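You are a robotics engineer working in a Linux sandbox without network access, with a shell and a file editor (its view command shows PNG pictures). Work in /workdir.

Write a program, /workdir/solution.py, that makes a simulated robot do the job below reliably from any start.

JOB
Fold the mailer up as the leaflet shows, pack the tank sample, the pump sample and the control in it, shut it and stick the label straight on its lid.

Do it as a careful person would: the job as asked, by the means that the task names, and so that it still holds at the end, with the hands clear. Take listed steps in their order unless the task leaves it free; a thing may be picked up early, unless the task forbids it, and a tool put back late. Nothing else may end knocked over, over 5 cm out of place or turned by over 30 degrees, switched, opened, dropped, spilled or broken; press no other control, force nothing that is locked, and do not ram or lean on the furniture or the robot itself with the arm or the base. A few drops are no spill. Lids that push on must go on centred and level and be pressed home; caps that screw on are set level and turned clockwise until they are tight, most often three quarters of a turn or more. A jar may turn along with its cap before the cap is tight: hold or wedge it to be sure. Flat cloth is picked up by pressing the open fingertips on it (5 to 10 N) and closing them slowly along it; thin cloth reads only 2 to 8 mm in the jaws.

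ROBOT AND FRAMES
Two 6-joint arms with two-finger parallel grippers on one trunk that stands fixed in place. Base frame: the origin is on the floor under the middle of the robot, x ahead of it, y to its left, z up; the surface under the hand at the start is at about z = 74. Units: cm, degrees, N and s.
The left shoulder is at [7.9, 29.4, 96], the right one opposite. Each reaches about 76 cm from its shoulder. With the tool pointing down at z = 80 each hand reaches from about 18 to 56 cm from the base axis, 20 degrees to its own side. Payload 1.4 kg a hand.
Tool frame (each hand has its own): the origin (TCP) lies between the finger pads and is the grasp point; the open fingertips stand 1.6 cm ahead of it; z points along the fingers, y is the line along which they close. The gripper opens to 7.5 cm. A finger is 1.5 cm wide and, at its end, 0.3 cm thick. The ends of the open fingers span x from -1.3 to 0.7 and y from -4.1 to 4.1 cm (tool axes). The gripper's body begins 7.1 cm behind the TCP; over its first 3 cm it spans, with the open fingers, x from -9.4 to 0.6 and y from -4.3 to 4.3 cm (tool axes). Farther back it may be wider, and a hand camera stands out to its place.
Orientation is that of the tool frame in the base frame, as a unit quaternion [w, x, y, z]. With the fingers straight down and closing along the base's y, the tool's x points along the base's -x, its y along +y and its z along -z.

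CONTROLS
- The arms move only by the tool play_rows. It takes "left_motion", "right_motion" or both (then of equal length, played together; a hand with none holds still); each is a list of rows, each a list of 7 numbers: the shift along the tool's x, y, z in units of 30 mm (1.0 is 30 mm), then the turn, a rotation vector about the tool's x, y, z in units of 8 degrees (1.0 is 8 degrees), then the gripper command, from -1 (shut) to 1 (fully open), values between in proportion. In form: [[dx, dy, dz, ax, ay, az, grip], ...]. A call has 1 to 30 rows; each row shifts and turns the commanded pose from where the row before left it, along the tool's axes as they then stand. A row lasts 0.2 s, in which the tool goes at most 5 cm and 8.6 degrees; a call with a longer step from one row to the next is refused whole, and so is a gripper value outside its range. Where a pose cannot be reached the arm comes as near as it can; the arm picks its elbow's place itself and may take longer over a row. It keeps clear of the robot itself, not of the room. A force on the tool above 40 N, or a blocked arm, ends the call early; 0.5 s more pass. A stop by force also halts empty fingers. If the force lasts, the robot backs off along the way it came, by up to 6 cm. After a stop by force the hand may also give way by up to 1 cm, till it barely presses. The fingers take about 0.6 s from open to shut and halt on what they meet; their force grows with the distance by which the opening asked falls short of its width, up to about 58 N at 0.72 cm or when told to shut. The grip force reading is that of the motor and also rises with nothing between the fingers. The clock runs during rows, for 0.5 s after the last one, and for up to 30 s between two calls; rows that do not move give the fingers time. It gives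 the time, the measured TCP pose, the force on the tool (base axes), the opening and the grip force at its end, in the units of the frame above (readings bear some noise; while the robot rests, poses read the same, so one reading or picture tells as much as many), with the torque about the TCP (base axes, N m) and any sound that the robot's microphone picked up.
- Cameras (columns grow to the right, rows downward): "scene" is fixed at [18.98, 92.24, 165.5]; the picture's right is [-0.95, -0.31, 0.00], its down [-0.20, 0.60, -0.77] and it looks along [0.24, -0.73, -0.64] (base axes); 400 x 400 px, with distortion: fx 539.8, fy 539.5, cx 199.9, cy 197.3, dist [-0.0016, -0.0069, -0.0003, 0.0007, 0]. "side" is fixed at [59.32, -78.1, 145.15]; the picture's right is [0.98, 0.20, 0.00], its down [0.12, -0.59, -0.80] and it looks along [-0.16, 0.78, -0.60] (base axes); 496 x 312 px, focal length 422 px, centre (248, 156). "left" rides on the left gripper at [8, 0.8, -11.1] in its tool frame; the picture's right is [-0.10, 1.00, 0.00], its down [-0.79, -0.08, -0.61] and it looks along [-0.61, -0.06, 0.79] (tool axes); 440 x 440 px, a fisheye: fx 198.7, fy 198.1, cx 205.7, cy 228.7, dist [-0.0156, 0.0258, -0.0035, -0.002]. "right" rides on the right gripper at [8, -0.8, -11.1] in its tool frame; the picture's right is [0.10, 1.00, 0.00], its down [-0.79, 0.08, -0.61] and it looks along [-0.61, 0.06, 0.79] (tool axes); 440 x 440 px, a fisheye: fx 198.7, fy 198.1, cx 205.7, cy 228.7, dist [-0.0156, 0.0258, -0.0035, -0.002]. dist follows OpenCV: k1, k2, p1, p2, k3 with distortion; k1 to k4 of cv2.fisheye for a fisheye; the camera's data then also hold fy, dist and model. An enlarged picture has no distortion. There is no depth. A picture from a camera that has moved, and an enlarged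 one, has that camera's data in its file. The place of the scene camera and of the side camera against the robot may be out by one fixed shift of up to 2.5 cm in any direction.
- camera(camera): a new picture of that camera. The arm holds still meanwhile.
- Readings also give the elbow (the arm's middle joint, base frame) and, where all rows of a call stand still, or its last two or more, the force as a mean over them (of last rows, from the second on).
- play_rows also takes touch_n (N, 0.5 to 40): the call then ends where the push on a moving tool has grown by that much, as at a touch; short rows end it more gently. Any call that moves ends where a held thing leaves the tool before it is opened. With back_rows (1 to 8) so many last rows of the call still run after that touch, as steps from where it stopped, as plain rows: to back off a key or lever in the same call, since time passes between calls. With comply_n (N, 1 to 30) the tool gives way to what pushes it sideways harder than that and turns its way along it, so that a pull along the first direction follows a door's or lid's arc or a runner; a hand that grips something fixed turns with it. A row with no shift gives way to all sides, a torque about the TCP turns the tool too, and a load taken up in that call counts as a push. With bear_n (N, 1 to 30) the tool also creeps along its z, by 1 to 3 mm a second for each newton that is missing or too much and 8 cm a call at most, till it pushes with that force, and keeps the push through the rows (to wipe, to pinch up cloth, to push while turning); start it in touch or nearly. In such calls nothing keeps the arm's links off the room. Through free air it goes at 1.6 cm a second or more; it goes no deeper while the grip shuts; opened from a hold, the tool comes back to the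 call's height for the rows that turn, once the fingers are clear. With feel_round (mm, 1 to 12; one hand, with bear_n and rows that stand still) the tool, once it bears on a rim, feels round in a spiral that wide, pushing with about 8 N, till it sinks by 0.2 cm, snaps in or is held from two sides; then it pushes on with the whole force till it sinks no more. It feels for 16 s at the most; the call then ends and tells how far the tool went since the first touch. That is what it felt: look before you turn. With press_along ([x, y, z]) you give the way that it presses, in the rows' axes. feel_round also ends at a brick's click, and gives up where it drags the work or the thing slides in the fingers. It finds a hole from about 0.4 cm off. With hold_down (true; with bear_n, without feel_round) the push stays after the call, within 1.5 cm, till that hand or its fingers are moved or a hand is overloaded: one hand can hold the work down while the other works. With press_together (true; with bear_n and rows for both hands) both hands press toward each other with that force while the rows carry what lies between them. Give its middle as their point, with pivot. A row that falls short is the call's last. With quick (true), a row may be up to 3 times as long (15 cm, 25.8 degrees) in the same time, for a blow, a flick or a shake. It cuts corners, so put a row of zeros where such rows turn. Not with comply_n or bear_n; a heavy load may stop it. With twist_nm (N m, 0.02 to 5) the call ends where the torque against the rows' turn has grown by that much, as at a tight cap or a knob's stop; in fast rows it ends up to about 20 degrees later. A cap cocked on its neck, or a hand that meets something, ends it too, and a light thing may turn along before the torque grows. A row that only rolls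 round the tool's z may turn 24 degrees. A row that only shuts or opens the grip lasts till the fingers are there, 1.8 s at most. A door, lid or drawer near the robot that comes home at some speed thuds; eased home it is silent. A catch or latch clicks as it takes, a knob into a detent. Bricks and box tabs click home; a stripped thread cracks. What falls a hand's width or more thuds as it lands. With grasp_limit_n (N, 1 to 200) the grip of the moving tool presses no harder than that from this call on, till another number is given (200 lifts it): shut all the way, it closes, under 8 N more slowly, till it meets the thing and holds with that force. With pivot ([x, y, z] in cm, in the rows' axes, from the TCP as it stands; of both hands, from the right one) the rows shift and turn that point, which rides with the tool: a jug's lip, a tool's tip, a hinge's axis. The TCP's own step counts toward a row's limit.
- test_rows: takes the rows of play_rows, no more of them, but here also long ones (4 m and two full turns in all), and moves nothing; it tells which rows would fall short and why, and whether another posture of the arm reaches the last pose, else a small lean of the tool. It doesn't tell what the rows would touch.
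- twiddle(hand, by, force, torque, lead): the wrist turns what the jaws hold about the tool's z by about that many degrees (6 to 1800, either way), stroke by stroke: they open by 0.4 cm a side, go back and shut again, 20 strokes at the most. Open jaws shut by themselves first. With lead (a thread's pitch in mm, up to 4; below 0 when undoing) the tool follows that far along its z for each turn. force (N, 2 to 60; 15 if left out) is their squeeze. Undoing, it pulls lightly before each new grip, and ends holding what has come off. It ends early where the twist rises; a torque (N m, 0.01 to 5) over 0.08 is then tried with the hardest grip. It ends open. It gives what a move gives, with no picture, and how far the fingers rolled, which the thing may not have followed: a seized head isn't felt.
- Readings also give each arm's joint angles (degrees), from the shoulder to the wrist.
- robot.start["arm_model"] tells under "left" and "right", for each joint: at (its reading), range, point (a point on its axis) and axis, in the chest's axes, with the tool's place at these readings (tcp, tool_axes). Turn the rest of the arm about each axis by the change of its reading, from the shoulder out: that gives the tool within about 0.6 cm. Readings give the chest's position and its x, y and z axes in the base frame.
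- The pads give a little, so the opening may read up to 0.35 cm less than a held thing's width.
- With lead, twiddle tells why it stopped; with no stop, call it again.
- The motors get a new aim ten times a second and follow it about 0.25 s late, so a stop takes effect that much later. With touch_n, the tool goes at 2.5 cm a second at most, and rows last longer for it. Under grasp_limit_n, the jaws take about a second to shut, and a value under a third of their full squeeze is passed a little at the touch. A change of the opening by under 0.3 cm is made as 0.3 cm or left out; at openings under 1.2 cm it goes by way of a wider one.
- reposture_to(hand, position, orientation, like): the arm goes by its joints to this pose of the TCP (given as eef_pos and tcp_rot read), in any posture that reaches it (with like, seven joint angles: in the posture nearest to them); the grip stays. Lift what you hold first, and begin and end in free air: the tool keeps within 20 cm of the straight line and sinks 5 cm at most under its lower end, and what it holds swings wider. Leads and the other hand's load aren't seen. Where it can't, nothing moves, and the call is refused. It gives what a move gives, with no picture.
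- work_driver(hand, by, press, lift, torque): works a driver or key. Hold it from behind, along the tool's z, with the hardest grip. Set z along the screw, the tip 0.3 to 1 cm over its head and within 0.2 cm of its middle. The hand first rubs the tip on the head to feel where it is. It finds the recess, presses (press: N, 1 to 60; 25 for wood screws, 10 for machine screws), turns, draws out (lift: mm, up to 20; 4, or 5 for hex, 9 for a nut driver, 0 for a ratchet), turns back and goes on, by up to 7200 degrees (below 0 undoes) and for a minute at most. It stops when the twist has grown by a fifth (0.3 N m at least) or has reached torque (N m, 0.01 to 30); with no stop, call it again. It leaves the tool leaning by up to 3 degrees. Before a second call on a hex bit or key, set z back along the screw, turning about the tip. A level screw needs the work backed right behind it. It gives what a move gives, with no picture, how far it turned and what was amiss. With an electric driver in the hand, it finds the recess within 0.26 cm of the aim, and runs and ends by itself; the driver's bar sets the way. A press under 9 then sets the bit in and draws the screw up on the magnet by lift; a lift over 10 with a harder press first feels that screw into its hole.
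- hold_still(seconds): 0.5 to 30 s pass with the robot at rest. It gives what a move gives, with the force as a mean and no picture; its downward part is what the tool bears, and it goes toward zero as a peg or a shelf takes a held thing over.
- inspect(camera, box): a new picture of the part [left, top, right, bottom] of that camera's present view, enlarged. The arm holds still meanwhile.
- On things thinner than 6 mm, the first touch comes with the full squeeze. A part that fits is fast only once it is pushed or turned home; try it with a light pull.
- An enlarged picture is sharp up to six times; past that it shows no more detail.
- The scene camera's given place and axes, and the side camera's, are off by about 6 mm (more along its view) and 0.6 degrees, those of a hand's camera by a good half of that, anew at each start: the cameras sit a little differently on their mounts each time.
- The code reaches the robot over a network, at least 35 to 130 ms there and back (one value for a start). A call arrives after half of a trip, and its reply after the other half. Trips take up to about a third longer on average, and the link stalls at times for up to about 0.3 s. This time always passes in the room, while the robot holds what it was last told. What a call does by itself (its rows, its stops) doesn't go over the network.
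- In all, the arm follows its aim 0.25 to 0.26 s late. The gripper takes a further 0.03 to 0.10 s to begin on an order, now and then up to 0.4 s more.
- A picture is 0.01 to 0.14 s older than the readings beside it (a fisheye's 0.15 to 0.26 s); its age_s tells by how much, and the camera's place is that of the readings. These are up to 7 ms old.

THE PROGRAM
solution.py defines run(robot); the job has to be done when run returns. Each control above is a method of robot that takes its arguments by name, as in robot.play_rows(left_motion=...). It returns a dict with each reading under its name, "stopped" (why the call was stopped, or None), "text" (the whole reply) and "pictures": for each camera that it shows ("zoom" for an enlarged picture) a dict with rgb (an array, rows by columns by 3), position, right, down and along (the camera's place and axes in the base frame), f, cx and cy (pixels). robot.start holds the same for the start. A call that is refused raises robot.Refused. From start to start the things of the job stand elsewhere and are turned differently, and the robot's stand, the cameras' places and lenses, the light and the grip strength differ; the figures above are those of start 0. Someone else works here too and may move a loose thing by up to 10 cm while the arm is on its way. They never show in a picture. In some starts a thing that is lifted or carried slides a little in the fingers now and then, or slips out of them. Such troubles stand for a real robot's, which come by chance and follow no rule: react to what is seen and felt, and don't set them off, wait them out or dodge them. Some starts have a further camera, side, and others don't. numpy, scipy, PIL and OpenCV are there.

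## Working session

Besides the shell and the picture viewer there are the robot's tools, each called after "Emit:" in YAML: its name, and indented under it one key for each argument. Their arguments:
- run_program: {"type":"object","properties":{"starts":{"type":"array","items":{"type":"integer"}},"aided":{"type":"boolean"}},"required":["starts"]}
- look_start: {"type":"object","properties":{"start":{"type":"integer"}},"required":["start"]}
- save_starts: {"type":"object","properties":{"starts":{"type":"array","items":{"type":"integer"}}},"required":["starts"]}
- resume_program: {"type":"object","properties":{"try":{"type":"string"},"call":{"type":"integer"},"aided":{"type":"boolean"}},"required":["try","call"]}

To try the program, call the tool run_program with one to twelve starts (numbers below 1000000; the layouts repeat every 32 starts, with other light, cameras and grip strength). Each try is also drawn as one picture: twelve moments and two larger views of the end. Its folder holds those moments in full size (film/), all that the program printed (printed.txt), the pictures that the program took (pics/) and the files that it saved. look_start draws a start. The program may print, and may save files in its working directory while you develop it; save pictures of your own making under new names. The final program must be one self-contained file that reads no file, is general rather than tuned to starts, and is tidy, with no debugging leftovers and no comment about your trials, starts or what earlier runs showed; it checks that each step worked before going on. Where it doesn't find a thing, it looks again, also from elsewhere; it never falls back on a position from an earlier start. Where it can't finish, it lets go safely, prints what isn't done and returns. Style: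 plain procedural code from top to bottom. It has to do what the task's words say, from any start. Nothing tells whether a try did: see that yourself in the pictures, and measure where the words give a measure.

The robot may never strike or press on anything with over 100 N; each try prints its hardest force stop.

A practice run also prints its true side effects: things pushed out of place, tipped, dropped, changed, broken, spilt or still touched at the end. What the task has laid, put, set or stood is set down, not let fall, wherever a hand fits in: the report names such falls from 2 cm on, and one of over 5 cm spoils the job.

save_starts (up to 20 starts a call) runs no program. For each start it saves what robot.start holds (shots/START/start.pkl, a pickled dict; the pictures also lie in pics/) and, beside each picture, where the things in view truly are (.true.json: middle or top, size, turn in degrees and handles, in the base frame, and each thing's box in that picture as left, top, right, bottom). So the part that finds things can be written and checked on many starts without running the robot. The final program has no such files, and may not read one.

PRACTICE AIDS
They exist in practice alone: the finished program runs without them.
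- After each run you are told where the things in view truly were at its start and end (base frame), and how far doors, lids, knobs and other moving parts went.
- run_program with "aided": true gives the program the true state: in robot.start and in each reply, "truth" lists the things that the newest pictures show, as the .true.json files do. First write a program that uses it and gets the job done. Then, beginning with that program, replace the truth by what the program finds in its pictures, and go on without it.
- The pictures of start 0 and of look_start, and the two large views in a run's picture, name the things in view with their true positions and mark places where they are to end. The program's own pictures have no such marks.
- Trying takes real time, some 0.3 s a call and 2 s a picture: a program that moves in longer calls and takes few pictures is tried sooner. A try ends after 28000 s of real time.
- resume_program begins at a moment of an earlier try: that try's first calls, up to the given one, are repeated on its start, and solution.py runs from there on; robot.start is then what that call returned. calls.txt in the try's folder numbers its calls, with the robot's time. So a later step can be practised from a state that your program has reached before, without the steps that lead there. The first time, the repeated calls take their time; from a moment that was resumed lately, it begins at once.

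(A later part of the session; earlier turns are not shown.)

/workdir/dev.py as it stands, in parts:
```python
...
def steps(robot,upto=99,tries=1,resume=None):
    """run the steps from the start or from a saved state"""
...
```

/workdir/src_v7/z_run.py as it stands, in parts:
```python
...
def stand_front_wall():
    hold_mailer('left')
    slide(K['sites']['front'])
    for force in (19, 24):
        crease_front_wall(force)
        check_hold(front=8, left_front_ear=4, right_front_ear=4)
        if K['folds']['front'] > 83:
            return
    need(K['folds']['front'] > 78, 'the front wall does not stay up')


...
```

```bash
cd /workdir; cat src/f_lid.py src/g_jars.py src/h_label.py
```

```text
# ---------------------------------------------------------------- shutting

# How far the lid is tilted and its tuck flap folded while the hands change; a flap that is folded farther traps the wing.
LID_TILT, RIDGE = 30, 108


def lid_grips(hand, opening):
    """Stops that bring the fingers in from the side, over the flat tuck flap and down onto the lid."""
    origin, axes = panel_frame('lid')
    R = axes @ tool((-ACROSS[hand] * sin(30), -cos(30), 0), (ACROSS[hand], 0, 0))
    return [tip_at(origin + axes @ vec(x * ACROSS[hand], y, 0), R, opening) for x, y in ((15, 22), (11, 22), (4, 21.6), (-0.5, 19.2))]


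def hold_lid(hand):
    stops = lid_grips(hand, 4.5)
    travel(hand, *stops[:2], speed=3)
    follow(hand, stops[2:], speed=1.5, rest=1)
    settle(hand)
    follow(hand, [stops[-1], backed(stops[-1], 0, 0)], rest=3)
    need(width(hand) > 0.08, f'the {hand} hand missed the lid')
    shift(hand, 0, push=-7 * UP)


def leave_lid(hand):
    shift(hand, 0, push=0)
    follow(hand, lid_grips(hand, 4.5)[::-1], speed=2)


def wing_stop(hand, fold):
    name, R = hand + ' wing', side_tool(hand, 60, np.interp(fold, (30, 140), (0, 32)))
    return tip_at(touching(name, ACROSS[hand] * 11.3, 16.9, R, {name: fold}), R)


def crease_wing(hand):
    """Sweep the lid's wing round with the shut fingers, so far that it will stand square by itself."""
    start = K['folds'].get(hand + ' wing', 0) - 25
    travel(hand, backed(wing_stop(hand, start), 6), wing_stop(hand, start), speed=3)
    sweep(hand, hand + ' wing', lambda fold: wing_stop(hand, fold), start, 155, 7, DWELL)
    ease_off(hand, [wing_stop(hand, fold) for fold in (140, 120, 100, 85, 68)])
    follow(hand, [backed(wing_stop(hand, 68), 7)], rest=1)


def astride(name, x, y, R, folds, spare=0.0):
    """The stop at which the front fingertip lies on a flap of the lid, and the rear one behind the lid with room to spare."""
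    origin, axes = panel_frame('lid', folds)
    front = 1 if R[:, 1] @ axes[:, 2] > 0 else -1
    tip = touching(name, x, y, R, folds, (front,))
    opening = (axes[:, 2] @ (tip - origin) + CARD / 2) / (axes[:, 2] @ R[:, 1] * front)
    return tip_at(tip, R, max(SHUT, opening + spare), front)


def wing_pinch(hand, fold, lid=None):
    name, side, lid = hand + ' wing', ACROSS[hand], K['folds'].get('lid', 0) if lid is None else lid
    R = panel_frame('lid', {'lid': lid})[1] @ tool((-side * cos(22), -sin(22), np.interp(fold, (0, 60, 145, 174), (0.12, 0, 0, 0.08))), (0, -1, 0))
    return astride(name, side * np.interp(fold, (60, 120), (11.2, 10.4)), np.interp(fold, (60, 120), (15.0, 14.3)), R, {name: fold, 'lid': lid},
                   np.interp(fold, (0, 60, 110, 145), (0, 1.8, 1.8, 0)))


def take_wing(hand):
    """Sweep a wing round with the front finger and pinch it onto the lid, which gives this hand a hold of the lid."""
    other, start = OTHER[hand], K['folds'].get(hand + ' wing', 0) - 25
    travel(hand, backed(wing_pinch(hand, start), 7), wing_pinch(hand, start), speed=3)
    sweep(hand, hand + ' wing', lambda fold: wing_pinch(hand, fold), start, 112, 7)
    play({hand: [wing_pinch(hand, fold) for fold in (128, 145, 160)], other: [(*K['goal'][other], None)] * 3}, speed=0.5,
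         push={hand: way(-2 * ACROSS[hand], 0, 0), other: -5 * UP}, rest=1)
    follow(hand, [backed(wing_pinch(hand, 174), 0, 0)], push=0, speed=0.5, rest=3)
    need(width(hand) > 0.35, f'the {hand} hand missed the wing')
    shift(hand, 0, push=-5 * UP)
    K['folds'][hand + ' wing'] = 174


def tuck_grip(hand, fold, opening, out=0.0):
    origin, axes = panel_frame('tuck', {'tuck': fold})
    R = axes @ tool((-ACROSS[hand] * sin(30), -cos(30), 0), (ACROSS[hand], 0, 0))
    return tip_at(origin + axes @ vec(0, 22.3 + out, 0), R, opening)


def break_tuck(hand):
    """Take the tuck flap alone and bend it forward, which softens its crease."""
    shift(hand, 0, push=0)
    set_jaws(hand, 2)
    follow(hand, [tuck_grip(hand, 0, 2), tuck_grip(hand, 0, 0)], rest=2)
    follow(hand, [tuck_grip(hand, fold, 0) for fold in (15, 30, 45, 60)], turning=5, rest=12)
    follow(hand, [tuck_grip(hand, 45, 0), tuck_grip(hand, 33, 0), tuck_grip(hand, 33, 3), tuck_grip(hand, 33, 3), tuck_grip(hand, 33, 3, 6)], speed=2)
    K['folds']['tuck'] = 30


def tilt_lid(hand):
    follow(hand, [backed(wing_pinch(hand, 174, lid), 0, 0) for lid in (10, 20, LID_TILT)], push=-5 * UP, turning=4, rest=1)
    K['folds']['lid'] = LID_TILT - 4


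def ridge_stop(hand, lid, tuck, spare=0.0):
    return astride('tuck', 0, 24.7, upright_tool(hand, 28, lid - LID_TILT), {'lid': lid, 'tuck': tuck}, spare)


def take_ridge(hand):
    """With the lid tilted by the other hand, sweep the tuck flap over with the front finger and stay astride of it."""
    def stop(tuck):
        return ridge_stop(hand, K['folds']['lid'] + 3, tuck, np.interp(tuck, (-20, 20, 85, RIDGE), (0, 2.5, 2, 0)))

    start = K['folds']['tuck'] - 25
    p, R, wide = stop(start)
    travel(hand, (p + 6 * UP, R, wide), (p, R, wide), speed=3)
    sweep(hand, 'tuck', stop, start, RIDGE, 9)
    K['folds'].update(lid=K['folds']['lid'] + 2, tuck=RIDGE - 3)


def free_wing(hand):
    play({each: [(*K['goal'][each], None)] for each in HANDS}, push={hand: -3 * UP, OTHER[hand]: -4 * UP}, rest=1)
    follow(hand, [wing_pinch(hand, fold) for fold in (160, 145, 128, 112, 96, 80)], push=0, speed=0.6)
    follow(hand, [backed(wing_pinch(hand, 80), 8)], rest=1)
    K['folds'][hand + ' wing'] = 92


def behind_stops(hand):
    R = side_tool(hand, 52, -5)
    return [tip_at(place(x * ACROSS[hand], y, z), R) for x, y, z in ((12, 9, 7), (2, 7.6, 1.5), (1, 6.4, 0.7), (1, 6.0, 0.2))]


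def stand_behind(hand):
    """Set the shut fingers on the table behind the mailer, as a stop for it."""
    stops = behind_stops(hand)
    travel(hand, *stops[:2], speed=3)
    follow(hand, stops[2:3], speed=0.8)
    settle(hand)
    follow(hand, stops[3:], speed=0.4)
    shift(hand, 0, push=-16 * UP)


def tuck_in(hand, tuck=130):
    """Bring the lid down with the tuck flap held in, let the flap go behind the front wall and press the lid home."""
    other, pose = OTHER[hand], K['pose']
    shift(hand, 0, push=-2.5 * UP)
    for lid in [each for each in (31, 38, 45, 52, 59, 65) if each > K['folds']['lid'] - 7] + [70]:
        back = way(0, np.interp(lid, (30, 55), (0, 2.5)), 0)
        K['pose'] = beside(pose, 0, max(0, -lag(other)[:3] @ way(0, 1, 0)))
        play({hand: [ridge_stop(hand, lid, tuck)], other: [(*K['goal'][other], None)]}, speed=0.6, turning=4,
             push={hand: back - 2.5 * UP, other: -1.5 * back - 14 * UP})
    p, R, wide = ridge_stop(hand, 70, tuck)
    rear = 1 if R[:, 1] @ way(0, 1, 0) > 0 else -1
    origin, axes = panel_frame('lid', {'lid': 70})
    along = (p + R @ vec(0, rear * wide / 2, 1.6) - origin) @ axes[:, 1]

    def press(lid, forward, opening):
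        R = upright_tool(hand, 28, forward)
        return tip_at(touching('lid', 0, along, R, {'lid': lid}, (rear,)), R, opening, rear)

    play({hand: [press(71, 36, wide + 0.6), press(73, 25, wide + 1.4), press(76, 12, 6.5)], other: [(*K['goal'][other], None)] * 3},
         speed=0.4, turning=3, rest=1, push={hand: -4 * UP, other: -12 * UP})
    follow(hand, [press(lid, 12, 6.5) for lid in (83, 90)], speed=0.6, push=-10 * UP, rest=DWELL)
    shift(hand, 0, push=0)
    shift(hand, 3 * UP, speed=0.6)
    shift(hand, way(0, -3, 10))
    shift(other, way(0, 0.5, 0.5), push=0)
    shift(other, way(2 * ACROSS[other], 2.5, 1))
    shift(other, way(10 * ACROSS[other], 0, 10), rest=1)
    K['folds'].update({'lid': 90, 'tuck': 90, 'left wing': 90, 'right wing': 90})


# ---------------------------------------------------------------- jars

# The TCP's height over a held jar's foot, the jars' places across the mailer, and how the hand may lean.
JAR_GRIP, SEATS, SEAT_ROW, LEANS = 2.9, dict(zip(JARS, (4.3, 0.1, -4.1))), -0.7, (28, 35, 42, 48)


def jar_tool(azimuth, lean):
    return spin(UP, azimuth) @ tool((tan(lean), tan(7), -1), (-1, 0, 0))


def jar_stop(spot, azimuth, lean, foot=0.0, opening=0):
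    return vec(*spot[:2], TABLE + foot + JAR_GRIP), jar_tool(azimuth, lean), opening


def jar_approach(spot, others, leans):
    """The best way for the left hand to stand at a jar: its merit, azimuth and lean."""
    blocks, best = [jar_block(other) for other in others] + mailer_blocks() + [TRUNK], (-np.inf, 0, 0)
    for lean in leans:
        for azimuth in sorted(range(-110, 111, 20), key=abs):
            stop = jar_stop(spot, azimuth, lean, 0, 5.6)
            merit = min(16, 12 * min(gap(hand_balls(*backed(stop, by)), blocks) for by in (0, 4)) + 2) - 0.3 * (lean - 28)
            if merit > best[0]:
                best = max(best, (min(merit, slack('left', *stop[:2]), slack('left', *backed(stop, 7)[:2])), azimuth, lean))
    return best


def search_jar(name):
    """Look for a jar all over the table, from further places if need be."""
    K['jars'].pop(name, None)
    views = [overview('left')] + fixed_views()
    spot = find_jar(views, name)
    if spot is None:
        park('left')
        spot = find_jar(views + fixed_views() + [look('left')], name)
    need(spot is not None, f'the {name} is not in view')
    K['jars'][name] = spot


def pick_jar(name, leans=LEANS):
    """Take a jar from the table, after a last look from close by. Returns the hand's azimuth and lean."""
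    for _ in range(4):
        spot = K['jars'][name]
        merit, azimuth, lean = jar_approach(spot, [other for key, other in K['jars'].items() if key != name], leans)
        need(merit > -3, f'the {name} stands where the left hand cannot take it')
        travel('left', backed(jar_stop(spot, azimuth, lean, 0, OPEN), 7), rest=1)
        seen = find_jar([look('left')], name, spot, 13)
        if seen is None:
            search_jar(name)
            continue
        K['jars'][name] = seen
        if np.linalg.norm(seen - spot) < 1.5:
            settle('left')
            stop = jar_stop(seen, azimuth, lean)
            follow('left', [backed(stop, 5, 5.6), backed(stop, 0, 5.6)], speed=1.5)
            set_jaws('left', 0, rest=4, grasp_limit_n=25)
            if 2.9 < width('left') < 4:
                K['load'] = name
                del K['jars'][name]
                return azimuth, lean
            set_jaws('left', 5.6, grasp_limit_n=200)
            follow('left', [backed(stop, 7, OPEN)])
    raise Trouble(f'the {name} could not be taken')


def carry_jar(spots, azimuths, lean):
    """Carry the held jar through spots, as low as the other jars allow, with the hand turned as given at each."""
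    line = np.vstack([np.linspace(a, b, 20) for a, b in zip(spots, spots[1:])])
    height = 4.8 if any(np.linalg.norm(line - other, axis=1).min() < 7.5 for other in K['jars'].values()) else 2.0
    steps = np.column_stack([spots, azimuths])
    stops = [jar_stop(step[:2], step[2], lean, height) for a, b in zip(steps, steps[1:]) for step in np.linspace(a, b, 3)]
    K['way_down'] = [stops[0], jar_stop(spots[0], azimuths[0], lean)]
    follow('left', stops[:1], speed=1.2, carrying=True)
    follow('left', stops[1:], speed=2.5, turning=7, carrying=True)
    K['way_down'] = stops[::-1] + K['way_down'][1:]
    need(width('left') > 2.9, f"the {K['load']} slipped out")


def set_jar_down(stop, opening):
    p, R, _ = stop
    move('left', p + 0.8 * UP, R, speed=1.2, carrying=True)
    if fell_behind('left'):
        move('left', p + 0.8 * UP, R, speed=1.2, carrying=True)
    settle('left')
    move('left', p, speed=0.4, push=-2 * UP, rest=1)
    set_jaws('left', opening, grasp_limit_n=200, push=0)
    K.update(load=None, way_down=[])
    follow('left', [backed(stop, 4, opening), (p - 4 * R[:, 2] + 6 * UP, R, opening)], speed=2, rest=1)


def bare_table(views):
    """A map (as of table_map) of how far each place is from anything that does not look like the table."""
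    votes = 0
    for view in map(uncovered, views):
        seen = table_map(view, view['open']) > 0.9
        colour = colour_map(view)
        x, y = np.mgrid[0:100:0.5, -60:70:0.5]
        sure = seen & (np.abs(x - 50) < 12) & (y > 0) & (y < 35) & (colour[..., 2] - colour[..., 0] < 0.25)
        if sure.sum() > 200:
            tint = colour - colour.mean(2, keepdims=True)
            rough = cv2.morphologyEx(colour.mean(2), cv2.MORPH_GRADIENT, np.ones((3, 3)))
            plain = (np.abs(tint - np.median(tint[sure], 0)).max(2) < 0.1) & (rough < 0.2)
            votes = votes + seen * np.where(plain, 1.0, -1.0)
    return cv2.distanceTransform(np.uint8(cv2.medianBlur(np.uint8(votes > 0), 3)), cv2.DIST_L2, 3) / 2


def shift_jar(name, now, later):
    """Set a jar at a handy place out of the way of some balls, if it can be also of those to come later."""
    others, lying, spots = [other for key, other in K['jars'].items() if key != name], mailer_balls(), []
    for spot in np.mgrid[max(26, K['near'] + 4):70:2.0, 6:50:2.0].reshape(2, -1).T:
        block, room = [jar_block(spot)], K['bare'][int(2 * spot[0]), int(2 * spot[1] + 120)]
        if room > 3 and min([np.linalg.norm(spot - other) for other in others] + [9]) > 5.5 and min(gap(now, block), gap(lying, block)) > 1.3:
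            spots.append((8 * min(gap(later, block), 2.5) + 2 * min(room, 5) - 0.1 * np.linalg.norm(spot - (50, 22)), tuple(spot)))
    ways = ((vec(*spot), jar_approach(spot, others, LEANS[:2])) for _, spot in sorted(spots, reverse=True)[:40])
    spot = next((spot for spot, way_ in ways if way_[0] > 8), None)
    need(spot is not None, f'there is no free place for the {name}')
    azimuth, lean = pick_jar(name)
    turned = jar_approach(spot, others, (lean,))[1]
    line = np.linspace(where('left')[0][:2], spot, 9)
    handy = line[np.abs(np.linalg.norm(line - K['arm']['left']['point'][0][:2], axis=1) - 38).argmin()]
    carry_jar([line[0], handy, handy, spot], (azimuth, azimuth, turned, turned), lean)
    set_jar_down(jar_stop(spot, turned, lean), 5.6)
    K['jars'][name] = spot


def clear_jars(now, later):
    now, later = (balls[balls[:, 2] - balls[:, 3] < TABLE + JAR_HEIGHT + 1.5] for balls in (now, np.vstack([later, mailer_balls()])))
    for name in sorted(K['jars'], key=lambda name: -K['jars'][name][0]):
        if gap(now, [jar_block(K['jars'][name])]) < 0.8:
            shift_jar(name, now, later)


def pack_jar(name):
    """Set a jar on its seat in the mailer. One that needs the hand to lean too far for that is first brought nearer."""
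    if jar_approach(K['jars'][name], [other for key, other in K['jars'].items() if key != name], LEANS[:2])[0] < 3:
        lane = np.vstack([mailer_balls(), [(*place(-16, y, 3), 6) for y in (0, 5)]])
        shift_jar(name, lane, lane)
    azimuth, lean = pick_jar(name, LEANS[:2])
    x, y, _ = (where('left')[0] - place(0, 0, 0)) @ frame_of(K['pose'])[1]
    round_wing = [place(x, y, 0), place(min(x, -23), max(y, 0), 0), place(-23, -0.3, 0), place(-16.5, -0.3, 0)]
    carry_jar([spot[:2] for spot in round_wing], (azimuth, azimuth, K['pose'][2], K['pose'][2]), lean)
    refit(back=4)
    need(near_site(K['sites']['lid'], 1.6), 'the mailer has been moved')
    door, seat = place(-13.5, SEAT_ROW, 0), place(SEATS[name], SEAT_ROW, 0)
    follow('left', [jar_stop(door, K['pose'][2], lean, 7.2), jar_stop(seat, K['pose'][2], lean, 7.2)], speed=2.5, carrying=True)
    K['way_down'] = [jar_stop(seat, K['pose'][2], lean, CARD)]
    set_jar_down(K['way_down'][0], 4.4)
    views = [look('left')] + fixed_views(place(0, 0, 3), 30)
    if find_jar(views, name, seat, 2.5, CARD) is not None:
        K['packed'].append(name)
    follow('left', [jar_stop(place(-22, -0.3, 0), K['pose'][2], lean, 9, OPEN)], rest=1)


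# ---------------------------------------------------------------- the label

# Where the fingertips take the label, in its frame, and where its middle belongs on the shut mailer.
PINCH, LABEL_SEAT = vec(0, -2.5, 0), vec(1.8, 0.15, 5.95)


def label_stop(point, axes, pitch, grip, opening=0):
    """The stop at which the label's near end is at a point and its far end points down by so many degrees.

    The grip is the fingertips' place from that end, and the tool's axes, in the label's frame."""
    axes = axes @ spin((1, 0, 0), -pitch)
    return tip_at(point + axes @ grip[0], axes @ grip[1], opening)


def label_grip(skew, camera):
    return np.zeros(3), tool((-sin(skew), cos(skew), 0), (camera * cos(skew), camera * sin(skew), 0))


def peel_stop(pitch, grip, height=0.0, opening=0):
    origin, axes = frame_of(K['label'])
    return label_stop(origin + axes @ PINCH + (FEEDER_HEIGHT + height) * UP, axes, pitch, grip, opening)


def lay_stop(pitch, y, height, grip, opening=0):
    """The stop with the label's near end so far from its seat's middle, and so high over the lid."""
    return label_stop(place(*(LABEL_SEAT + (0, y, height))), frame_of(K['pose'])[1], pitch, grip, opening)


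def choose_label_grip():
    """The pitch and the grip at which the right hand reaches both the feeder and the lid best."""
    best = (-np.inf, None)
    for pitch in (40, 30, 50):
        for camera, skew in [(1, skew) for skew in (-10, 0, -20, 10, -30, 20)] + [(-1, skew) for skew in (30, 45, 15, 60)]:
            grip = label_grip(skew, camera)
            stops = [backed(peel_stop(pitch, grip), 5), peel_stop(pitch, grip), peel_stop(pitch, grip, 6), lay_stop(30, -2, 6, grip), lay_stop(22, -2.8, 1, grip)]
            merit = 14 - 0.1 * abs(skew + 5) - 0.15 * abs(pitch - 40)
            for stop in stops:
                merit = min(merit, slack('right', *stop[:2])) if merit > best[0] else merit
            best = max(best, (merit, (pitch, grip)), key=lambda option: option[0])
    need(best[0] > -2, 'the label is out of reach')
    return best[1]


def peel_label():
    """Take the label by the end that overhangs the feeder and lift it off."""
    for _ in range(3):
        pitch, grip = choose_label_grip()
        expected = K['label']
        travel('right', backed(peel_stop(pitch, grip, 2, 5), 6), rest=1)
        K['label'] = find_label([look('right')] + fixed_views(vec(*expected[:2], TABLE + FEEDER_HEIGHT), 36), expected, 13)
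        if K['label'] is None:
            K['label'] = expected
            raise Trouble('the label is not on its feeder')
        if np.linalg.norm((K['label'] - expected) / (1.5, 1.5, 8)) < 1:
            break
    follow('right', [backed(peel_stop(pitch, grip, 0.2, 5), by) for by in (4, 1)], speed=1)
    settle('right')
    follow('right', [peel_stop(pitch, grip, 0.2, 5), peel_stop(pitch, grip, 0.2, 3)], speed=1, rest=1)
    follow('right', [peel_stop(pitch, grip, height) for height in (0.4, 0.7, 1.0, 1.2)], rest=2)
    follow('right', [peel_stop(pitch, grip, 4)], speed=0.5)
    follow('right', [peel_stop(pitch, grip, 8)], speed=1)
    K['load'] = 'label'
    return grip


def dab_stop(x, y, height=0.0, opening=SHUT):
    return tip_at(place(*(LABEL_SEAT + (x, y, 0.4 + height))), upright_tool('left', 40), opening)


def measure_label_grip(grip):
    """Look how the label lies in the fingers."""
    p, R = where('right')
    axes = R @ grip[1].T
    origin = p + R @ vec(0, 0, 1.6) - axes @ (grip[0] + PINCH)
    views = [look('left')] + fixed_views(origin, 24)
    origin, axes, share = fit_label(views, origin, axes @ spin((1, 0, 0), -4), (0.6, 0.6, 0.25, 4, 2, 6))
    need(share > 0.35, 'the label is not in the right hand')
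    normal = R[:, 1] * np.sign(R[:, 1] @ axes[:, 2])
    across = unit(axes[:, 0] - normal * (axes[:, 0] @ normal))
    flat = np.column_stack([across, cross(normal, across), normal])
    return (p + R @ vec(0, 0, 1.6) - origin - axes @ PINCH) @ flat * (1, 1, 0), flat.T @ R


def lay_label(grip):
    """Let the label's far edge touch the lid, roll the label down, pin it with the other hand and draw the fingers out."""
    refit('left', lid=3)
    y, height = 4 - 6.5 * cos(34), 6.5 * sin(34)
    travel('right', lay_stop(30, y, height + 6, grip), lay_stop(30, y, height + 2, grip), hanging=4, rest=1)
    travel('left', dab_stop(-6, 1, 8, OPEN), rest=1)
    grip = measure_label_grip(grip)
    follow('right', [lay_stop(30, y, height + 1, grip)], speed=0.6, rest=1)
    settle('right')
    follow('right', [lay_stop(30, y, height - 0.3, grip), lay_stop(25, -2.15, 1.9, grip), lay_stop(22, -2.45, 0.9, grip)], speed=0.4, rest=1)
    follow('left', [dab_stop(-4, 2.4, 5), dab_stop(0, 2.4, 3), dab_stop(0, 2.4)], speed=1.5)
    shift('left', 0, push=-8 * UP, rest=3)
    follow('right', [lay_stop(22, -2.45, 1.2, grip, 1.5)], rest=3)
    follow('right', [lay_stop(22, -4.2, 1.2, grip, 1.5), lay_stop(22, -7, 1.5, grip, 1.5)], speed=0.45)
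    follow('right', [lay_stop(22, -9, 7, grip, 1.5)], speed=2)
    K['load'] = None


def press_label():
    """Dab the label down all over with both fingertips."""
    shift('left', 0, push=0)
    shift('left', 1.5 * UP)
    for x, opening in ((0, 2.2), (-2.1, 2.2), (2.1, 2.2), (2.1, 6.2), (0, 6.2), (-2.1, 6.2)):
        follow('left', [dab_stop(x, 0, 1.5, opening)] * 2 + [dab_stop(x, 0, 0, opening)], speed=1.2, push=0)
        shift('left', 0, push=-10 * UP, rest=2)
        follow('left', [dab_stop(x, 0, 1.5, opening)], push=0)
    follow('left', [dab_stop(-3, 0, 8, OPEN)], rest=1)


def label_on_lid():
    """How far the label is shifted and turned from its place on the lid; None if it is not there."""
    refit('left')
    seat, axes = place(*LABEL_SEAT), frame_of(K['pose'])[1]
    views = [look(camera, seat, 24) for camera in showing(seat + np.mgrid[-3:4:3, -4:5:4, 0:1].reshape(3, -1).T @ axes.T)]
    p, A, share = fit_label(views, seat, axes, (1, 1, 0.05, 0.2, 0.2, 8)) if views else (seat, axes, 0)
    return np.r_[((p - seat) @ axes)[:2], np.degrees(rotvec(axes.T @ A)[2])] if share > 0.4 else None
```

```bash
cd /workdir; cat src/d_room.py src/d_sight.py src/d_things.py
```

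```text
# ---------------------------------------------------------------- room to move

# A finger and the rest of the hand as balls (x, y, z, radius) in the tool frame.
FINGER_BALLS = np.array([(0, 0.1, 1.0, 0.7), (-0.5, 0.2, -0.2, 1.1), (-1.1, 0.3, -1.6, 1.7), (-0.6, 0.8, -3.6, 1.5),
                         (-3.2, 0.3, -3.7, 1.7), (-0.7, 1.3, -5.7, 1.7), (-3.5, 0.7, -5.9, 1.7), (-6, 0.4, -6, 1.5)])
HAND_BALLS = np.array([(x, y, -8.6, 2.2) for x in (-7.6, -4.4, -1.2) for y in (-2.8, 0, 2.8)]
                      + [(-4.4, 0, z, 3.5) for z in (-12.5, -15.5, -18.5)] + [(2, 0, -13.3, 1.3), (5, 0, -12.3, 1.3), (8, 0, -11.3, 2.2)])
# The robot keeps its hands off its trunk as if their fingers were open.
TRUNK = (vec(0, 0, TABLE), np.eye(3), vec(-20, -70, -20), vec(17, 70, 10))
PANEL_GRIDS = {name: np.array([(x, y, 0) for x in np.linspace(low[0], high[0], int((high[0] - low[0]) / 3.5) + 2)
                               for y in np.linspace(low[1], high[1], int((high[1] - low[1]) / 3.5) + 2)])
               for name, panel in PANELS.items() for low, high in [(np.min(panel[3], 0), np.max(panel[3], 0))]}
JAR_RADIUS, JAR_HEIGHT, FEEDER_HEIGHT = 1.8, 3.4, 7.5


def hand_balls(p, R, opening):
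    finger = FINGER_BALLS + (0, opening / 2, 0, 0)
    balls = np.vstack([finger, finger * (1, -1, 1, 1), HAND_BALLS])
    return np.column_stack([p + balls[:, :3] @ R.T, balls[:, 3]])


def arm_balls(hand, q, opening, first=2):
    """The hand and the arm's links from a joint on, as balls."""
    a, A, points, _ = forward(hand, q)
    links = np.vstack([np.linspace(points[j], points[j + 1], 7 if j < 3 else 3) for j in range(first, 5)])
    return np.vstack([hand_balls(*true_pose(hand, a, A, q), opening), np.column_stack([links, np.full(len(links), 4.3)])])


def jar_block(spot):
    return vec(*spot[:2], TABLE), np.eye(3), vec(-JAR_RADIUS, -JAR_RADIUS, 0), vec(JAR_RADIUS, JAR_RADIUS, JAR_HEIGHT)


def feeder_block():
    return (*frame_of(K['label']), vec(-6, -4, 0), vec(6, 10.3, FEEDER_HEIGHT))


def standing_things():
    """The feeder and the jars that stand on the table, as blocks: origin, axes, lowest and highest corner."""
    return [jar_block(spot) for spot in K['jars'].values()] + ([] if K['label'] is None else [feeder_block()])


def mailer_blocks():
    return [(*frame, vec(*np.min(PANELS[name][3], 0), -0.2), vec(*np.max(PANELS[name][3], 0), 0.2))
            for name, frame in panel_frames(K['pose'], K['folds']).items()]


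def mailer_balls(base=None, folds=None):
    """The mailer as small balls."""
    points = np.vstack([origin + PANEL_GRIDS[name] @ axes.T for name in PANELS for origin, axes in [panel_frame(name, folds, base)]])
    return np.column_stack([points, np.full(len(points), 0.2)])


def moved(balls, pose):
    """Balls that were laid out with the mailer at the origin, for the mailer at a pose."""
    return np.column_stack([balls[:, :3] @ spin(UP, pose[2]).T + (pose[0], pose[1], 0), balls[:, 3]])


def gap(balls, blocks):
    """The least distance from balls to blocks."""
    origin, axes, low, high = (np.array(part) for part in zip(*blocks))
    local = np.einsum('bnk,bkj->bnj', balls[None, :, :3] - origin[:, None], axes)
    beyond = np.maximum(np.maximum(low[:, None] - local, local - high[:, None]), 0)
    return (np.linalg.norm(beyond, axis=2) - balls[:, 3]).min()


def gap_between(balls, others):
    return (np.linalg.norm(balls[:, None, :3] - others[None, :, :3], axis=2) - balls[:, 3:] - others[:, 3]).min()


def travel(hand, stop, *further, hanging=0.0, **options):
    """Take a hand to a stop round whatever is in the way, and on through further stops. Something may hang from its tips."""
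    fell_behind(hand)
    blocks = standing_things() + mailer_blocks() + [TRUNK]
    other = arm_balls(OTHER[hand], reading(OTHER[hand])[2], width(OTHER[hand]))
    opening = K['opening'][hand]
    wide = max(opening, stop[2] or 0)

    def room(q):
        balls, (p, R, _, _) = arm_balls(hand, q, wide), forward(hand, q)
        if hanging:
            balls = np.vstack([balls, np.r_[p + R[:, 2] * hanging, hanging]])
        return min(gap(balls, blocks), (balls[:, 2] - balls[:, 3]).min() - TABLE, gap_between(balls, other) - 1.5,
                   gap(hand_balls(p, R, OPEN), [TRUNK]))

    def squeeze(postures):
        """By how much a way through postures comes too near to anything, but for what its ends force on it."""
        steps = np.vstack([np.linspace(a, b, int(np.abs(b - a).max() / 0.07) + 2) for a, b in zip(postures, postures[1:])])
        rooms, along = np.array([room(q) for q in steps]), np.r_[0, np.cumsum(np.abs(np.diff(steps, axis=0)).max(1))]
        wanted = np.minimum(np.minimum(rooms[0] + 5 * along, rooms[-1] + 5 * (along[-1] - along)), 3.0)
        return (wanted - rooms + 3 * np.maximum(np.minimum(wanted, 0.8) - rooms, 0)).max()

    (a, A), (b, B, _) = K['goal'][hand], stop
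    leave, enter = ([[]] + [[posture(hand, p + by, R)] for by in (-7 * R[:, 2], 7 * UP, 13 * UP - 4 * R[:, 2], vec(0, 13 * SIDE[hand], 3))]
                    for p, R in ((a, A), (b, B)))
    ways = sorted((first + last for first in leave for last in enter), key=len)
    ways += [first + [posture(hand, *parking(hand, 0)[:2])] + last for first in leave for last in enter]
    start, (end, miss), best = K['command'][hand][2], posture(hand, b, B), (np.inf, None)
    need(miss < 1.5, f'the {hand} hand cannot reach where it has to go')
    for vias in ways:
        if best[0] > 0.4 and all(miss < 0.5 for _, miss in vias):
            postures = [start] + [q for q, _ in vias] + [end]
            best = min(best, (squeeze(postures), postures), key=lambda way_: way_[0])
    if best[0] > 1.5:
        print('   squeeze', hand, round(best[0], 1))
    steps = [q for a, b in zip(best[1], best[1][1:]) for q in np.linspace(a, b, int(np.abs(b - a).max() / 0.13) + 2)[1:]]
    stops = [(*true_pose(hand, *forward(hand, q)[:2], q), opening if 2 * k < len(steps) else stop[2]) for k, q in enumerate(steps[:-1])]
    follow(hand, stops + [stop, *further], **{'speed': 4, **options})
    if fell_behind(hand):
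        follow(hand, [stop, *further][-1:], speed=2, rest=1)


# ---------------------------------------------------------------- seeing the folded mailer

def rim(outline, spacing):
    """Points along a panel's outline, each with the way along it and the way outward."""
    corners, rows = np.array(outline, float), []
    for a, b in zip(corners, np.roll(corners, -1, 0)):
        d, count = unit(b - a), int(np.linalg.norm(b - a) / spacing) + 1
        out = vec(d[1], -d[0]) * np.sign(vec(d[1], -d[0]) @ (a - corners.mean(0)))
        rows += [[(*(a + (b - a) * k / count), 0), (*d, 0), (*out, 0)] for k in range(count)]
    return np.array(rows)


COARSE_RIMS = {name: rim(panel[3], 2.5)[:, 0] for name, panel in PANELS.items()}
FINE_RIMS = {name: rim(panel[3], 0.5) for name, panel in PANELS.items()}


def face_toward(view, origin, axes):
    """The origin of that face of a panel which a camera sees."""
    return origin + axes[:, 2] * CARD / 2 * np.sign((view['p'] - origin) @ axes[:, 2])


def silhouette(view, frames):
    mask = np.zeros(view['rgb'].shape[:2], np.uint8)
    rims = [face_toward(view, origin, axes) + COARSE_RIMS[name] @ axes.T for name, (origin, axes) in frames.items()]
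    pixels = np.int32(np.clip(project(view, np.vstack(rims)), -2000, 2000) * 16)
    for part in np.split(pixels, np.cumsum([len(points) for points in rims])[:-1]):
        cv2.fillPoly(mask, [part], 1, shift=4)
    return mask


def unhidden(view, blocks=()):
    """The pixels of a view that neither the arms nor the given blocks cover."""
    h, w = view['rgb'].shape[:2]
    mask = in_picture(view, np.mgrid[:w, :h].T.reshape(-1, 2)).reshape(h, w).astype(np.uint8)
    for *centre, radius in view['arms']:
        ray = centre - view['p']
        distance = np.linalg.norm(ray)
        if distance > radius + 2 and ray @ view['R'][:, 2] > 0.1 * distance:
            u, v = unit(cross(ray, view['R'][:, 0] + 0.1)), unit(cross(ray, cross(ray, view['R'][:, 0] + 0.1)))
            ring = [centre + (radius + 0.02 + 0.005 * distance) * (u * cos(a) + v * sin(a)) for a in range(0, 360, 36)]
            cv2.fillPoly(mask, [np.int32(np.clip(project(view, ring), -2000, 2000))], 0)
    for origin, axes, low, high in blocks:
        corners = origin + np.array(np.meshgrid(*zip(low - 0.4, high + 0.4))).reshape(3, -1).T @ axes.T
        if ((corners - view['p']) @ view['R'][:, 2]).min() > 0:
            cv2.fillConvexPoly(mask, cv2.convexHull(np.int32(np.clip(project(view, corners), -2000, 2000))), 0)
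    return mask


def tint_of(rgb):
    f = cv2.GaussianBlur(rgb.astype(np.float32), (0, 0), 0.7)
    return (f[..., 2] - f[..., 0]) / (f[..., 2] + f[..., 0] + 20)


def prepared(view):
    """A view with what the fit needs. Its score is the area (cm2) of a pixel, counted for blue card and against all else."""
    free, tint = unhidden(view, standing_things() + [jar_block(place(SEATS[name], SEAT_ROW, 0)) for name in K['packed']]), tint_of(view['rgb'])
    near = (cv2.dilate(silhouette(view, panel_frames(K['pose'], K['folds'])), np.ones((61, 61))) > 0) & (free > 0)
    plain = tint[near & (tint < 0.17)]
    limit = np.clip(np.median(plain) if len(plain) else 0, -0.1, 0.08) * 0.55 + 0.16
    size = np.linalg.norm(place(0, 0, 3) - view['p']) / view['f'][0]
    return dict(view, free=free, blue=blueness(view['rgb']), card=np.clip((tint - limit) / 0.07, -1, 1), size=size,
                score=np.clip((tint - limit) / 0.07, -1, 1) * free * np.float32(size ** 2))


def overlap(views, frames):
    return sum(float(view['score'][silhouette(view, frames) > 0].sum()) for view in views)


def edge_marks(view, frames, reach):
    """Points of the panels on the silhouette's edge, where the picture shows that edge, and at how many it could have."""
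    mask, marks = silhouette(view, frames), []
    for name, (origin, axes) in frames.items():
        local = FINE_RIMS[name][:, 0] + FINE_RIMS[name][:, 1] * 0.1 + (face_toward(view, origin, axes) - origin) @ axes
        u, n = picture_normals(view, origin + local @ axes.T, FINE_RIMS[name][:, 1] @ axes.T, FINE_RIMS[name][:, 2] @ axes.T)
        edge = in_picture(view, u) & (sample(mask, u + 1.8 * n) + sample(mask, u + 4 * n) == 0) & (sample(mask, u - 3 * n) > 0)
        if edge.any():
            found, fall, _ = find_steps(view['blue'], u[edge], n[edge], reach)
            good = (fall > 6) & (sample(view['card'], found - 2.5 * n[edge]) > 0.3) & (sample(view['card'], found + 3 * n[edge]) < 0)
            free = sample(view['free'], found + 2 * n[edge]) * sample(view['free'], found - n[edge]) > 0
            marks.append((view, name, local[edge][good & free], found[good & free], n[edge][good & free], free.sum()))
    return marks


def fit_mailer(views, doubts, shift_doubt, others=()):
    """Fit the mailer's pose and the angles of some creases (name: doubt in degrees) to views.

    Other states of its creases are taken up if they fit clearly better.
    Returns whether the views show the blue and the edges that are then to be expected."""
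    views, names = [prepared(view) for view in views], list(doubts)
    K['folds'].update(max([{}, *others], key=lambda other: overlap(views, panel_frames(K['pose'], {**K['folds'], **other})) - 4 * bool(other)))
    guess = np.r_[K['pose'], [K['folds'].get(name, 0.0) for name in names]]
    spread = np.r_[shift_doubt, shift_doubt, 4 * shift_doubt, [doubts[name] for name in names]]

    def frames_at(x):
        return panel_frames(x[:3], {**K['folds'], **dict(zip(names, x[3:]))})

    def worth(x):
        return overlap(views, frames_at(x)) - 0.6 * (((x - guess) / spread) ** 2).sum()

    def misfit(x, marks):
        frames = frames_at(x)
        return np.concatenate([((project(view, frames[name][0] + local @ frames[name][1].T) - found) * n).sum(1) * view['size'] / 0.3
                               for view, name, local, found, n, _ in marks] + [[]])

    x = guess.copy()
    for trials in (np.linspace(-2.5, 2.5, 11), np.linspace(-1, 1, 7), np.linspace(-0.3, 0.3, 5)):
        for step in np.diag(spread):
            x = max((x + k * step for k in trials), key=worth)
    for reach in (0.7, 0.45, 0.3):
        marks = [mark for view in views for mark in edge_marks(view, frames_at(x), float(np.clip(round(reach / view['size']), 2, 9)))]
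        x, misfits = robust_fit(lambda x: misfit(x, marks), x, guess, spread, 0.6)
    K['pose'] = x[:3]
    K['folds'].update(zip(names, x[3:]))
    masks = [silhouette(view, frames_at(x)) > 0 for view in views]
    shown = sum((view['score'][mask] > 0).sum() for view, mask in zip(views, masks))
    blue = shown / max(1, sum(view['free'][mask].sum() for view, mask in zip(views, masks)))
    edges = (np.abs(misfits) < 1).sum() / max(40, sum(mark[-1] for mark in marks))
    K['quality'] = blue, edges, sum(mark[-1] for mark in marks)
    return blue > 0.75 and edges > 0.55


def flap_angle(view, name, angles):
    """The angle at which a flap's free edges fit a view best. They show even in front of other card."""
    edge = FINE_RIMS[name][np.abs(FINE_RIMS[name][:, 0, 0]) > abs(PANELS[name][1][0]) + 1]
    colour, free = np.log(cv2.GaussianBlur(view['rgb'].astype(np.float32), (0, 0), 0.7) + 12), unhidden(view)
    slope = np.stack([cv2.Sobel(colour, -1, 1, 0), cv2.Sobel(colour, -1, 0, 1)], 3) / 8

    def evidence(angle):
        origin, axes = panel_frame(name, {name: angle})
        u, n = picture_normals(view, origin + edge[:, 0] @ axes.T, edge[:, 1] @ axes.T, edge[:, 2] @ axes.T)
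        steps = np.linspace(-0.35, 0.35, 7) / pixel_size(view, origin + axes @ edge[0, 0])
        near = np.clip(np.round(u[:, None] + steps[:, None] * n[:, None]).astype(int), 0, np.array(free.shape[::-1]) - 1)
        across, along = (np.abs(np.einsum('nkcd,nd->nkc', slope[near[..., 1], near[..., 0]], d)).sum(2) for d in (n, n[:, ::-1] * (1, -1)))
        return np.mean(np.minimum((across - along).max(1), 0.2) * (sample(free, u) > 0))

    return max(angles, key=evidence)


def peek(hand):
    """Take a free hand to where its camera has the mailer in view."""
    side = SIDE[hand]
    R = tool((0.25, -0.35 * side, -1), (-1, 0.8 * side, 0))
    travel(hand, (within_reach(hand, place(0, 0, 18) + vec(-5, 15 * side, 0), R), R, OPEN), rest=1)


def refit(*free_hands, others=(), **doubts):
    """Look where the mailer is now, and at the creases named (with _ for a space). It may have been moved a good way.

    A free hand goes to look if the cameras show too little of it."""
    doubts = {name.replace('_', ' '): doubt for name, doubt in doubts.items()}
    pose, folds, points = K['pose'], dict(K['folds']), mailer_balls()[:, :3]
    if free_hands and sum(showing(points).values()) < 0.7:
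        peek(free_hands[0])
    views = views_of(points)
    for shift_doubt, loose in ((0.8, ()), (0.8, ('front', 'back', 'lid')), (4.0, ()), (6.0, ('front', 'back', 'lid'))):
        K['pose'], K['folds'] = pose, dict(folds)
        if shift_doubt > 5:
            for hand in free_hands[:1]:
                peek(hand)
            views = fixed_views() + [look(hand) for hand in HANDS if hand in showing(points)]
            if folds.get('back', 0) < 20:
                K['pose'] = search_blank(views, np.arange(0, 360, 4))[0]
        if views and (others or shift_doubt > 1):
            fit_mailer(views, {}, shift_doubt)
        if views and fit_mailer(views, {**doubts, **{name: max(8, doubts.get(name, 0)) for name in loose}}, 0.8, others):
            return
    K['pose'], K['folds'] = pose, folds
    raise Trouble('the mailer does not look as it should')


# ---------------------------------------------------------------- seeing the jars and the label

JARS = ('tank sample', 'pump sample', 'control')
CAP = JAR_HEIGHT - 0.45
LABEL_HALF = vec(3.0, 4.0)


def cap_colour(rgb, name):
    """How much each pixel has the colour of a jar's cap (yellow, red or green), from 0 to 1."""
    f = cv2.GaussianBlur(rgb.astype(np.float32), (0, 0), 0.7)
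    r, g, b = np.moveaxis(f / (f.sum(2, keepdims=True) + 15), 2, 0)
    strength = (np.minimum(g - b, 0.42 - 3 * np.abs(r - g - 0.09)) / 0.25, (r - np.maximum(g, b)) / 0.36, (g - np.maximum(r, b)) / 0.15)
    return np.clip(strength[JARS.index(name)], 0, 1)


def best_place(views, images, z, shape, near=None, radius=0.0):
    """Where on a level a shape fits the views' images best: the place, and the mean fit in the views that show it."""
    fits, shares = [], []
    for view, image in zip(views, images):
        seen = table_map(view, view['open'], z)
        shares.append(np.clip(cv2.filter2D(seen, -1, np.abs(shape) / np.abs(shape).sum()) * 3 - 1.8, 0, 1))
        fits.append(cv2.filter2D(table_map(view, image, z) * seen, -1, shape) * shares[-1])
    fit = sum(fits) / (np.maximum(sum(shares), 1) + 0.25)
    x, y = np.mgrid[0:100:0.5, -60:70:0.5]
    fit[(x < 15) | (x > 85)] = -1
    if near is not None:
        fit[np.hypot(x - near[0], y - near[1]) > radius] = -1
    k = np.unravel_index(np.argmax(fit), fit.shape)
    return vec(x[k], y[k]), fit[k]


def uncovered(view):
    return view if 'open' in view else dict(view, open=unhidden(view).astype(np.float32))


def find_jar(views, name, near=None, radius=0.0, foot=0.0):
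    """Where a jar stands, with its foot so far over the table; None if the views do not show it."""
    views, z = [uncovered(view) for view in views], TABLE + foot + CAP
    images = [cap_colour(view['rgb'], name) for view in views]
    r = np.hypot(*np.mgrid[-4:4.1:0.5, -4:4.1:0.5])
    disc, ring = r < 1.6, (r > 2.6) & (r < 3.6)
    spot, fit = best_place(views, images, z, np.float32(disc / disc.sum() - 1.3 * ring / ring.sum()), near, radius)
    if fit < (0.25 if foot else 0.42):
        return None
    offsets, middles = np.mgrid[-3.4:3.5:0.1, -3.4:3.5:0.1].reshape(2, -1).T, []
    offsets = offsets[np.linalg.norm(offsets, axis=1) < 3.4]
    for view, image in zip(views, images):
        u = project(view, np.column_stack([spot + offsets, np.full(len(offsets), z)]))
        colour = sample(image, u)
        cap = colour > (np.percentile(colour, 90) + np.percentile(colour, 20)) / 2
        if np.percentile(colour, 90) > 0.5 and 800 < cap.sum() < 2200:
            whole = sample(view['open'], u[cap]).mean()
            middles.append((spot + offsets[cap].mean(0), (whole ** 8 + 0.01) / np.linalg.norm(view['p'] - vec(*spot, z)) ** 3))
    return np.average([m for m, _ in middles], 0, [w for _, w in middles]) if middles else spot


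def whiteness(view, size):
    """How white each pixel is, with print filled in; a pixel is so many cm wide."""
    f = cv2.GaussianBlur(view['rgb'].min(2).astype(np.float32), (0, 0), 0.6)
    return cv2.morphologyEx(f / np.percentile(f, 99.5), cv2.MORPH_CLOSE, np.ones((2 * int(0.35 / size) + 1,) * 2))


def pixel_size(view, point):
    return np.linalg.norm(point - view['p']) / view['f'][0]


def colour_map(view):
    """A view laid onto the table (as of table_map), as logarithms of its colours."""
    return np.log(np.stack([table_map(view, channel) for channel in cv2.split(cv2.GaussianBlur(view['rgb'], (0, 0), 1).astype(np.float32))], 2) + 8)


def table_edge(views):
    """How far ahead the table begins: at the farthest even step in colour that runs right across the views. None if they show none."""
    x = np.arange(0, 100, 0.5)
    seen, stepping = np.full(len(x), 20), np.zeros(len(x))
    for view in views:
        bare = table_map(view, (blue_score(view['rgb']) <= 0) * np.float32(unhidden(view, standing_things()))) > 0.9
        free = cv2.erode(np.uint8(bare), np.ones((9, 3)))[:, 60:190] > 0
        steps = cv2.filter2D(colour_map(view), -1, np.float32([[-1], [-1], [0], [0], [0], [1], [1]]) / 2)[:, 60:190]
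        for k in np.flatnonzero((free.sum(1) > 10) & (x > 15) & (x < 44)):
            usual = np.median(steps[k, free[k]], 0)
            seen[k] += free[k].sum()
            stepping[k] += (steps[k, free[k]] @ usual > 0.18 * np.linalg.norm(usual)).sum() * (np.linalg.norm(usual) > 0.18)
    clear = stepping / seen > 0.5
    return x[clear & (x > x[clear].max() - 3)].mean() if clear.any() else None


def search_label(views, near=None, radius=0.0):
    """Poses at which something white lies on something dark like the label on its feeder, the likeliest first."""
    images = [np.clip(whiteness(view, 0.17), 0.25, 1) for view in views]
    grid, found = np.mgrid[-11:11.1:0.5, -11:11.1:0.5].transpose(1, 2, 0), []
    for yaw in range(-170, -9, 10):
        x, y = np.moveaxis(grid @ spin(UP, yaw)[:2, :2], 2, 0)
        white = (np.abs(x) < 2.8) & (np.abs(y) < 3.8)
        dark = (np.abs(x) < 5.4) & (y > -0.8) & (y < 9.3) & ((np.abs(x) > 3.5) | (y > 4.5))
        rim_ = (np.abs(x) < 4.4) & (np.abs(y) < 5.4) & ((np.abs(x) > 3.3) | (np.abs(y) > 4.3))
        shape = white / white.sum() - 0.7 * dark / dark.sum() - 0.5 * rim_ / rim_.sum()
        spot, fit = best_place(views, images, TABLE + FEEDER_HEIGHT, np.float32(shape), near, radius)
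        found.append((fit, (*spot, yaw)))
    return [vec(*pose) for fit, pose in sorted(found, reverse=True)[:6] if fit > 0.18]


def fit_label(views, origin, axes, spread):
    """Fit the label's frame to its edges, within a spread of shifts and turns along its own axes.

    Returns the frame and the share of the unhidden edge that was found."""
    edge = rim([(-3, -4), (3, -4), (3, 4), (-3, 4)], 0.25)
    edge = edge[(np.abs(edge[:, 0, :2]) < LABEL_HALF - 0.3).any(1)]
    views, spread, x = [dict(uncovered(view), white=whiteness(view, pixel_size(view, origin))) for view in views], np.array(spread, float), np.zeros(6)

    def frame_at(x):
        return origin + axes @ x[:3], axes @ turn(np.radians(x[3:]))

    def misfit(x, marks):
        p, A = frame_at(x)
        return np.concatenate([((project(view, p + local @ A.T) - found) * n).sum(1) * size / 0.15
                               for view, local, found, n, size in marks])

    for reach in (1.4, 0.8, 0.45, 0.25):
        (p, A), marks, shown = frame_at(x), [], 0
        for view in views:
            size = pixel_size(view, p)
            u, n = picture_normals(view, p + edge[:, 0] @ A.T, edge[:, 1] @ A.T, edge[:, 2] @ A.T)
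            found, fall, before = find_steps(view['white'], u, n, float(max(2, round(reach / size))))
            free = sample(view['open'], u) > 0.5
            good = free & (fall > 0.07) & (before > 0.45)
            marks.append((view, edge[good, 0], found[good], n[good], size))
            shown += free.sum()
        x, misfits = robust_fit(lambda x: misfit(x, marks), x, 0, spread, max(0.7, reach / 0.4))
    return *frame_at(x), (np.abs(misfits) < 1).sum() / max(shown, 40)


def find_label(views, near=None, radius=0.0):
    """The label's pose on its feeder; None if the views do not show it."""
    views = [uncovered(view) for view in views]
    fits = [fit_label(views, origin + FEEDER_HEIGHT * UP, axes, (1, 1, 0.03, 0.1, 0.1, 10))
            for origin, axes in map(frame_of, search_label(views, near, radius))]
    p, A, share = max(fits, key=lambda fit: fit[2], default=(None, None, 0))
    return vec(p[0], p[1], np.degrees(np.arctan2(A[1, 0], A[0, 0]))) if share > 0.5 else None
```

```bash
cd /workdir; cat > solution.py <<'E'
import sys; sys.path.insert(0,'/workdir')
from dev import *
def run(robot):
    DEV['quiet']=True
    steps(robot,tries=3)
E
sed -i "s/left_front_ear=4, right_front_ear=4/left_front_ear=6, right_front_ear=6/" src/z_run.py; df -h /workdir | tail -1; du -sh views st runs
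```

```text
/dev/vda        252G  7.7G   74G  10% /
2.8G	views
1.2G	st
2.2G	runs
```

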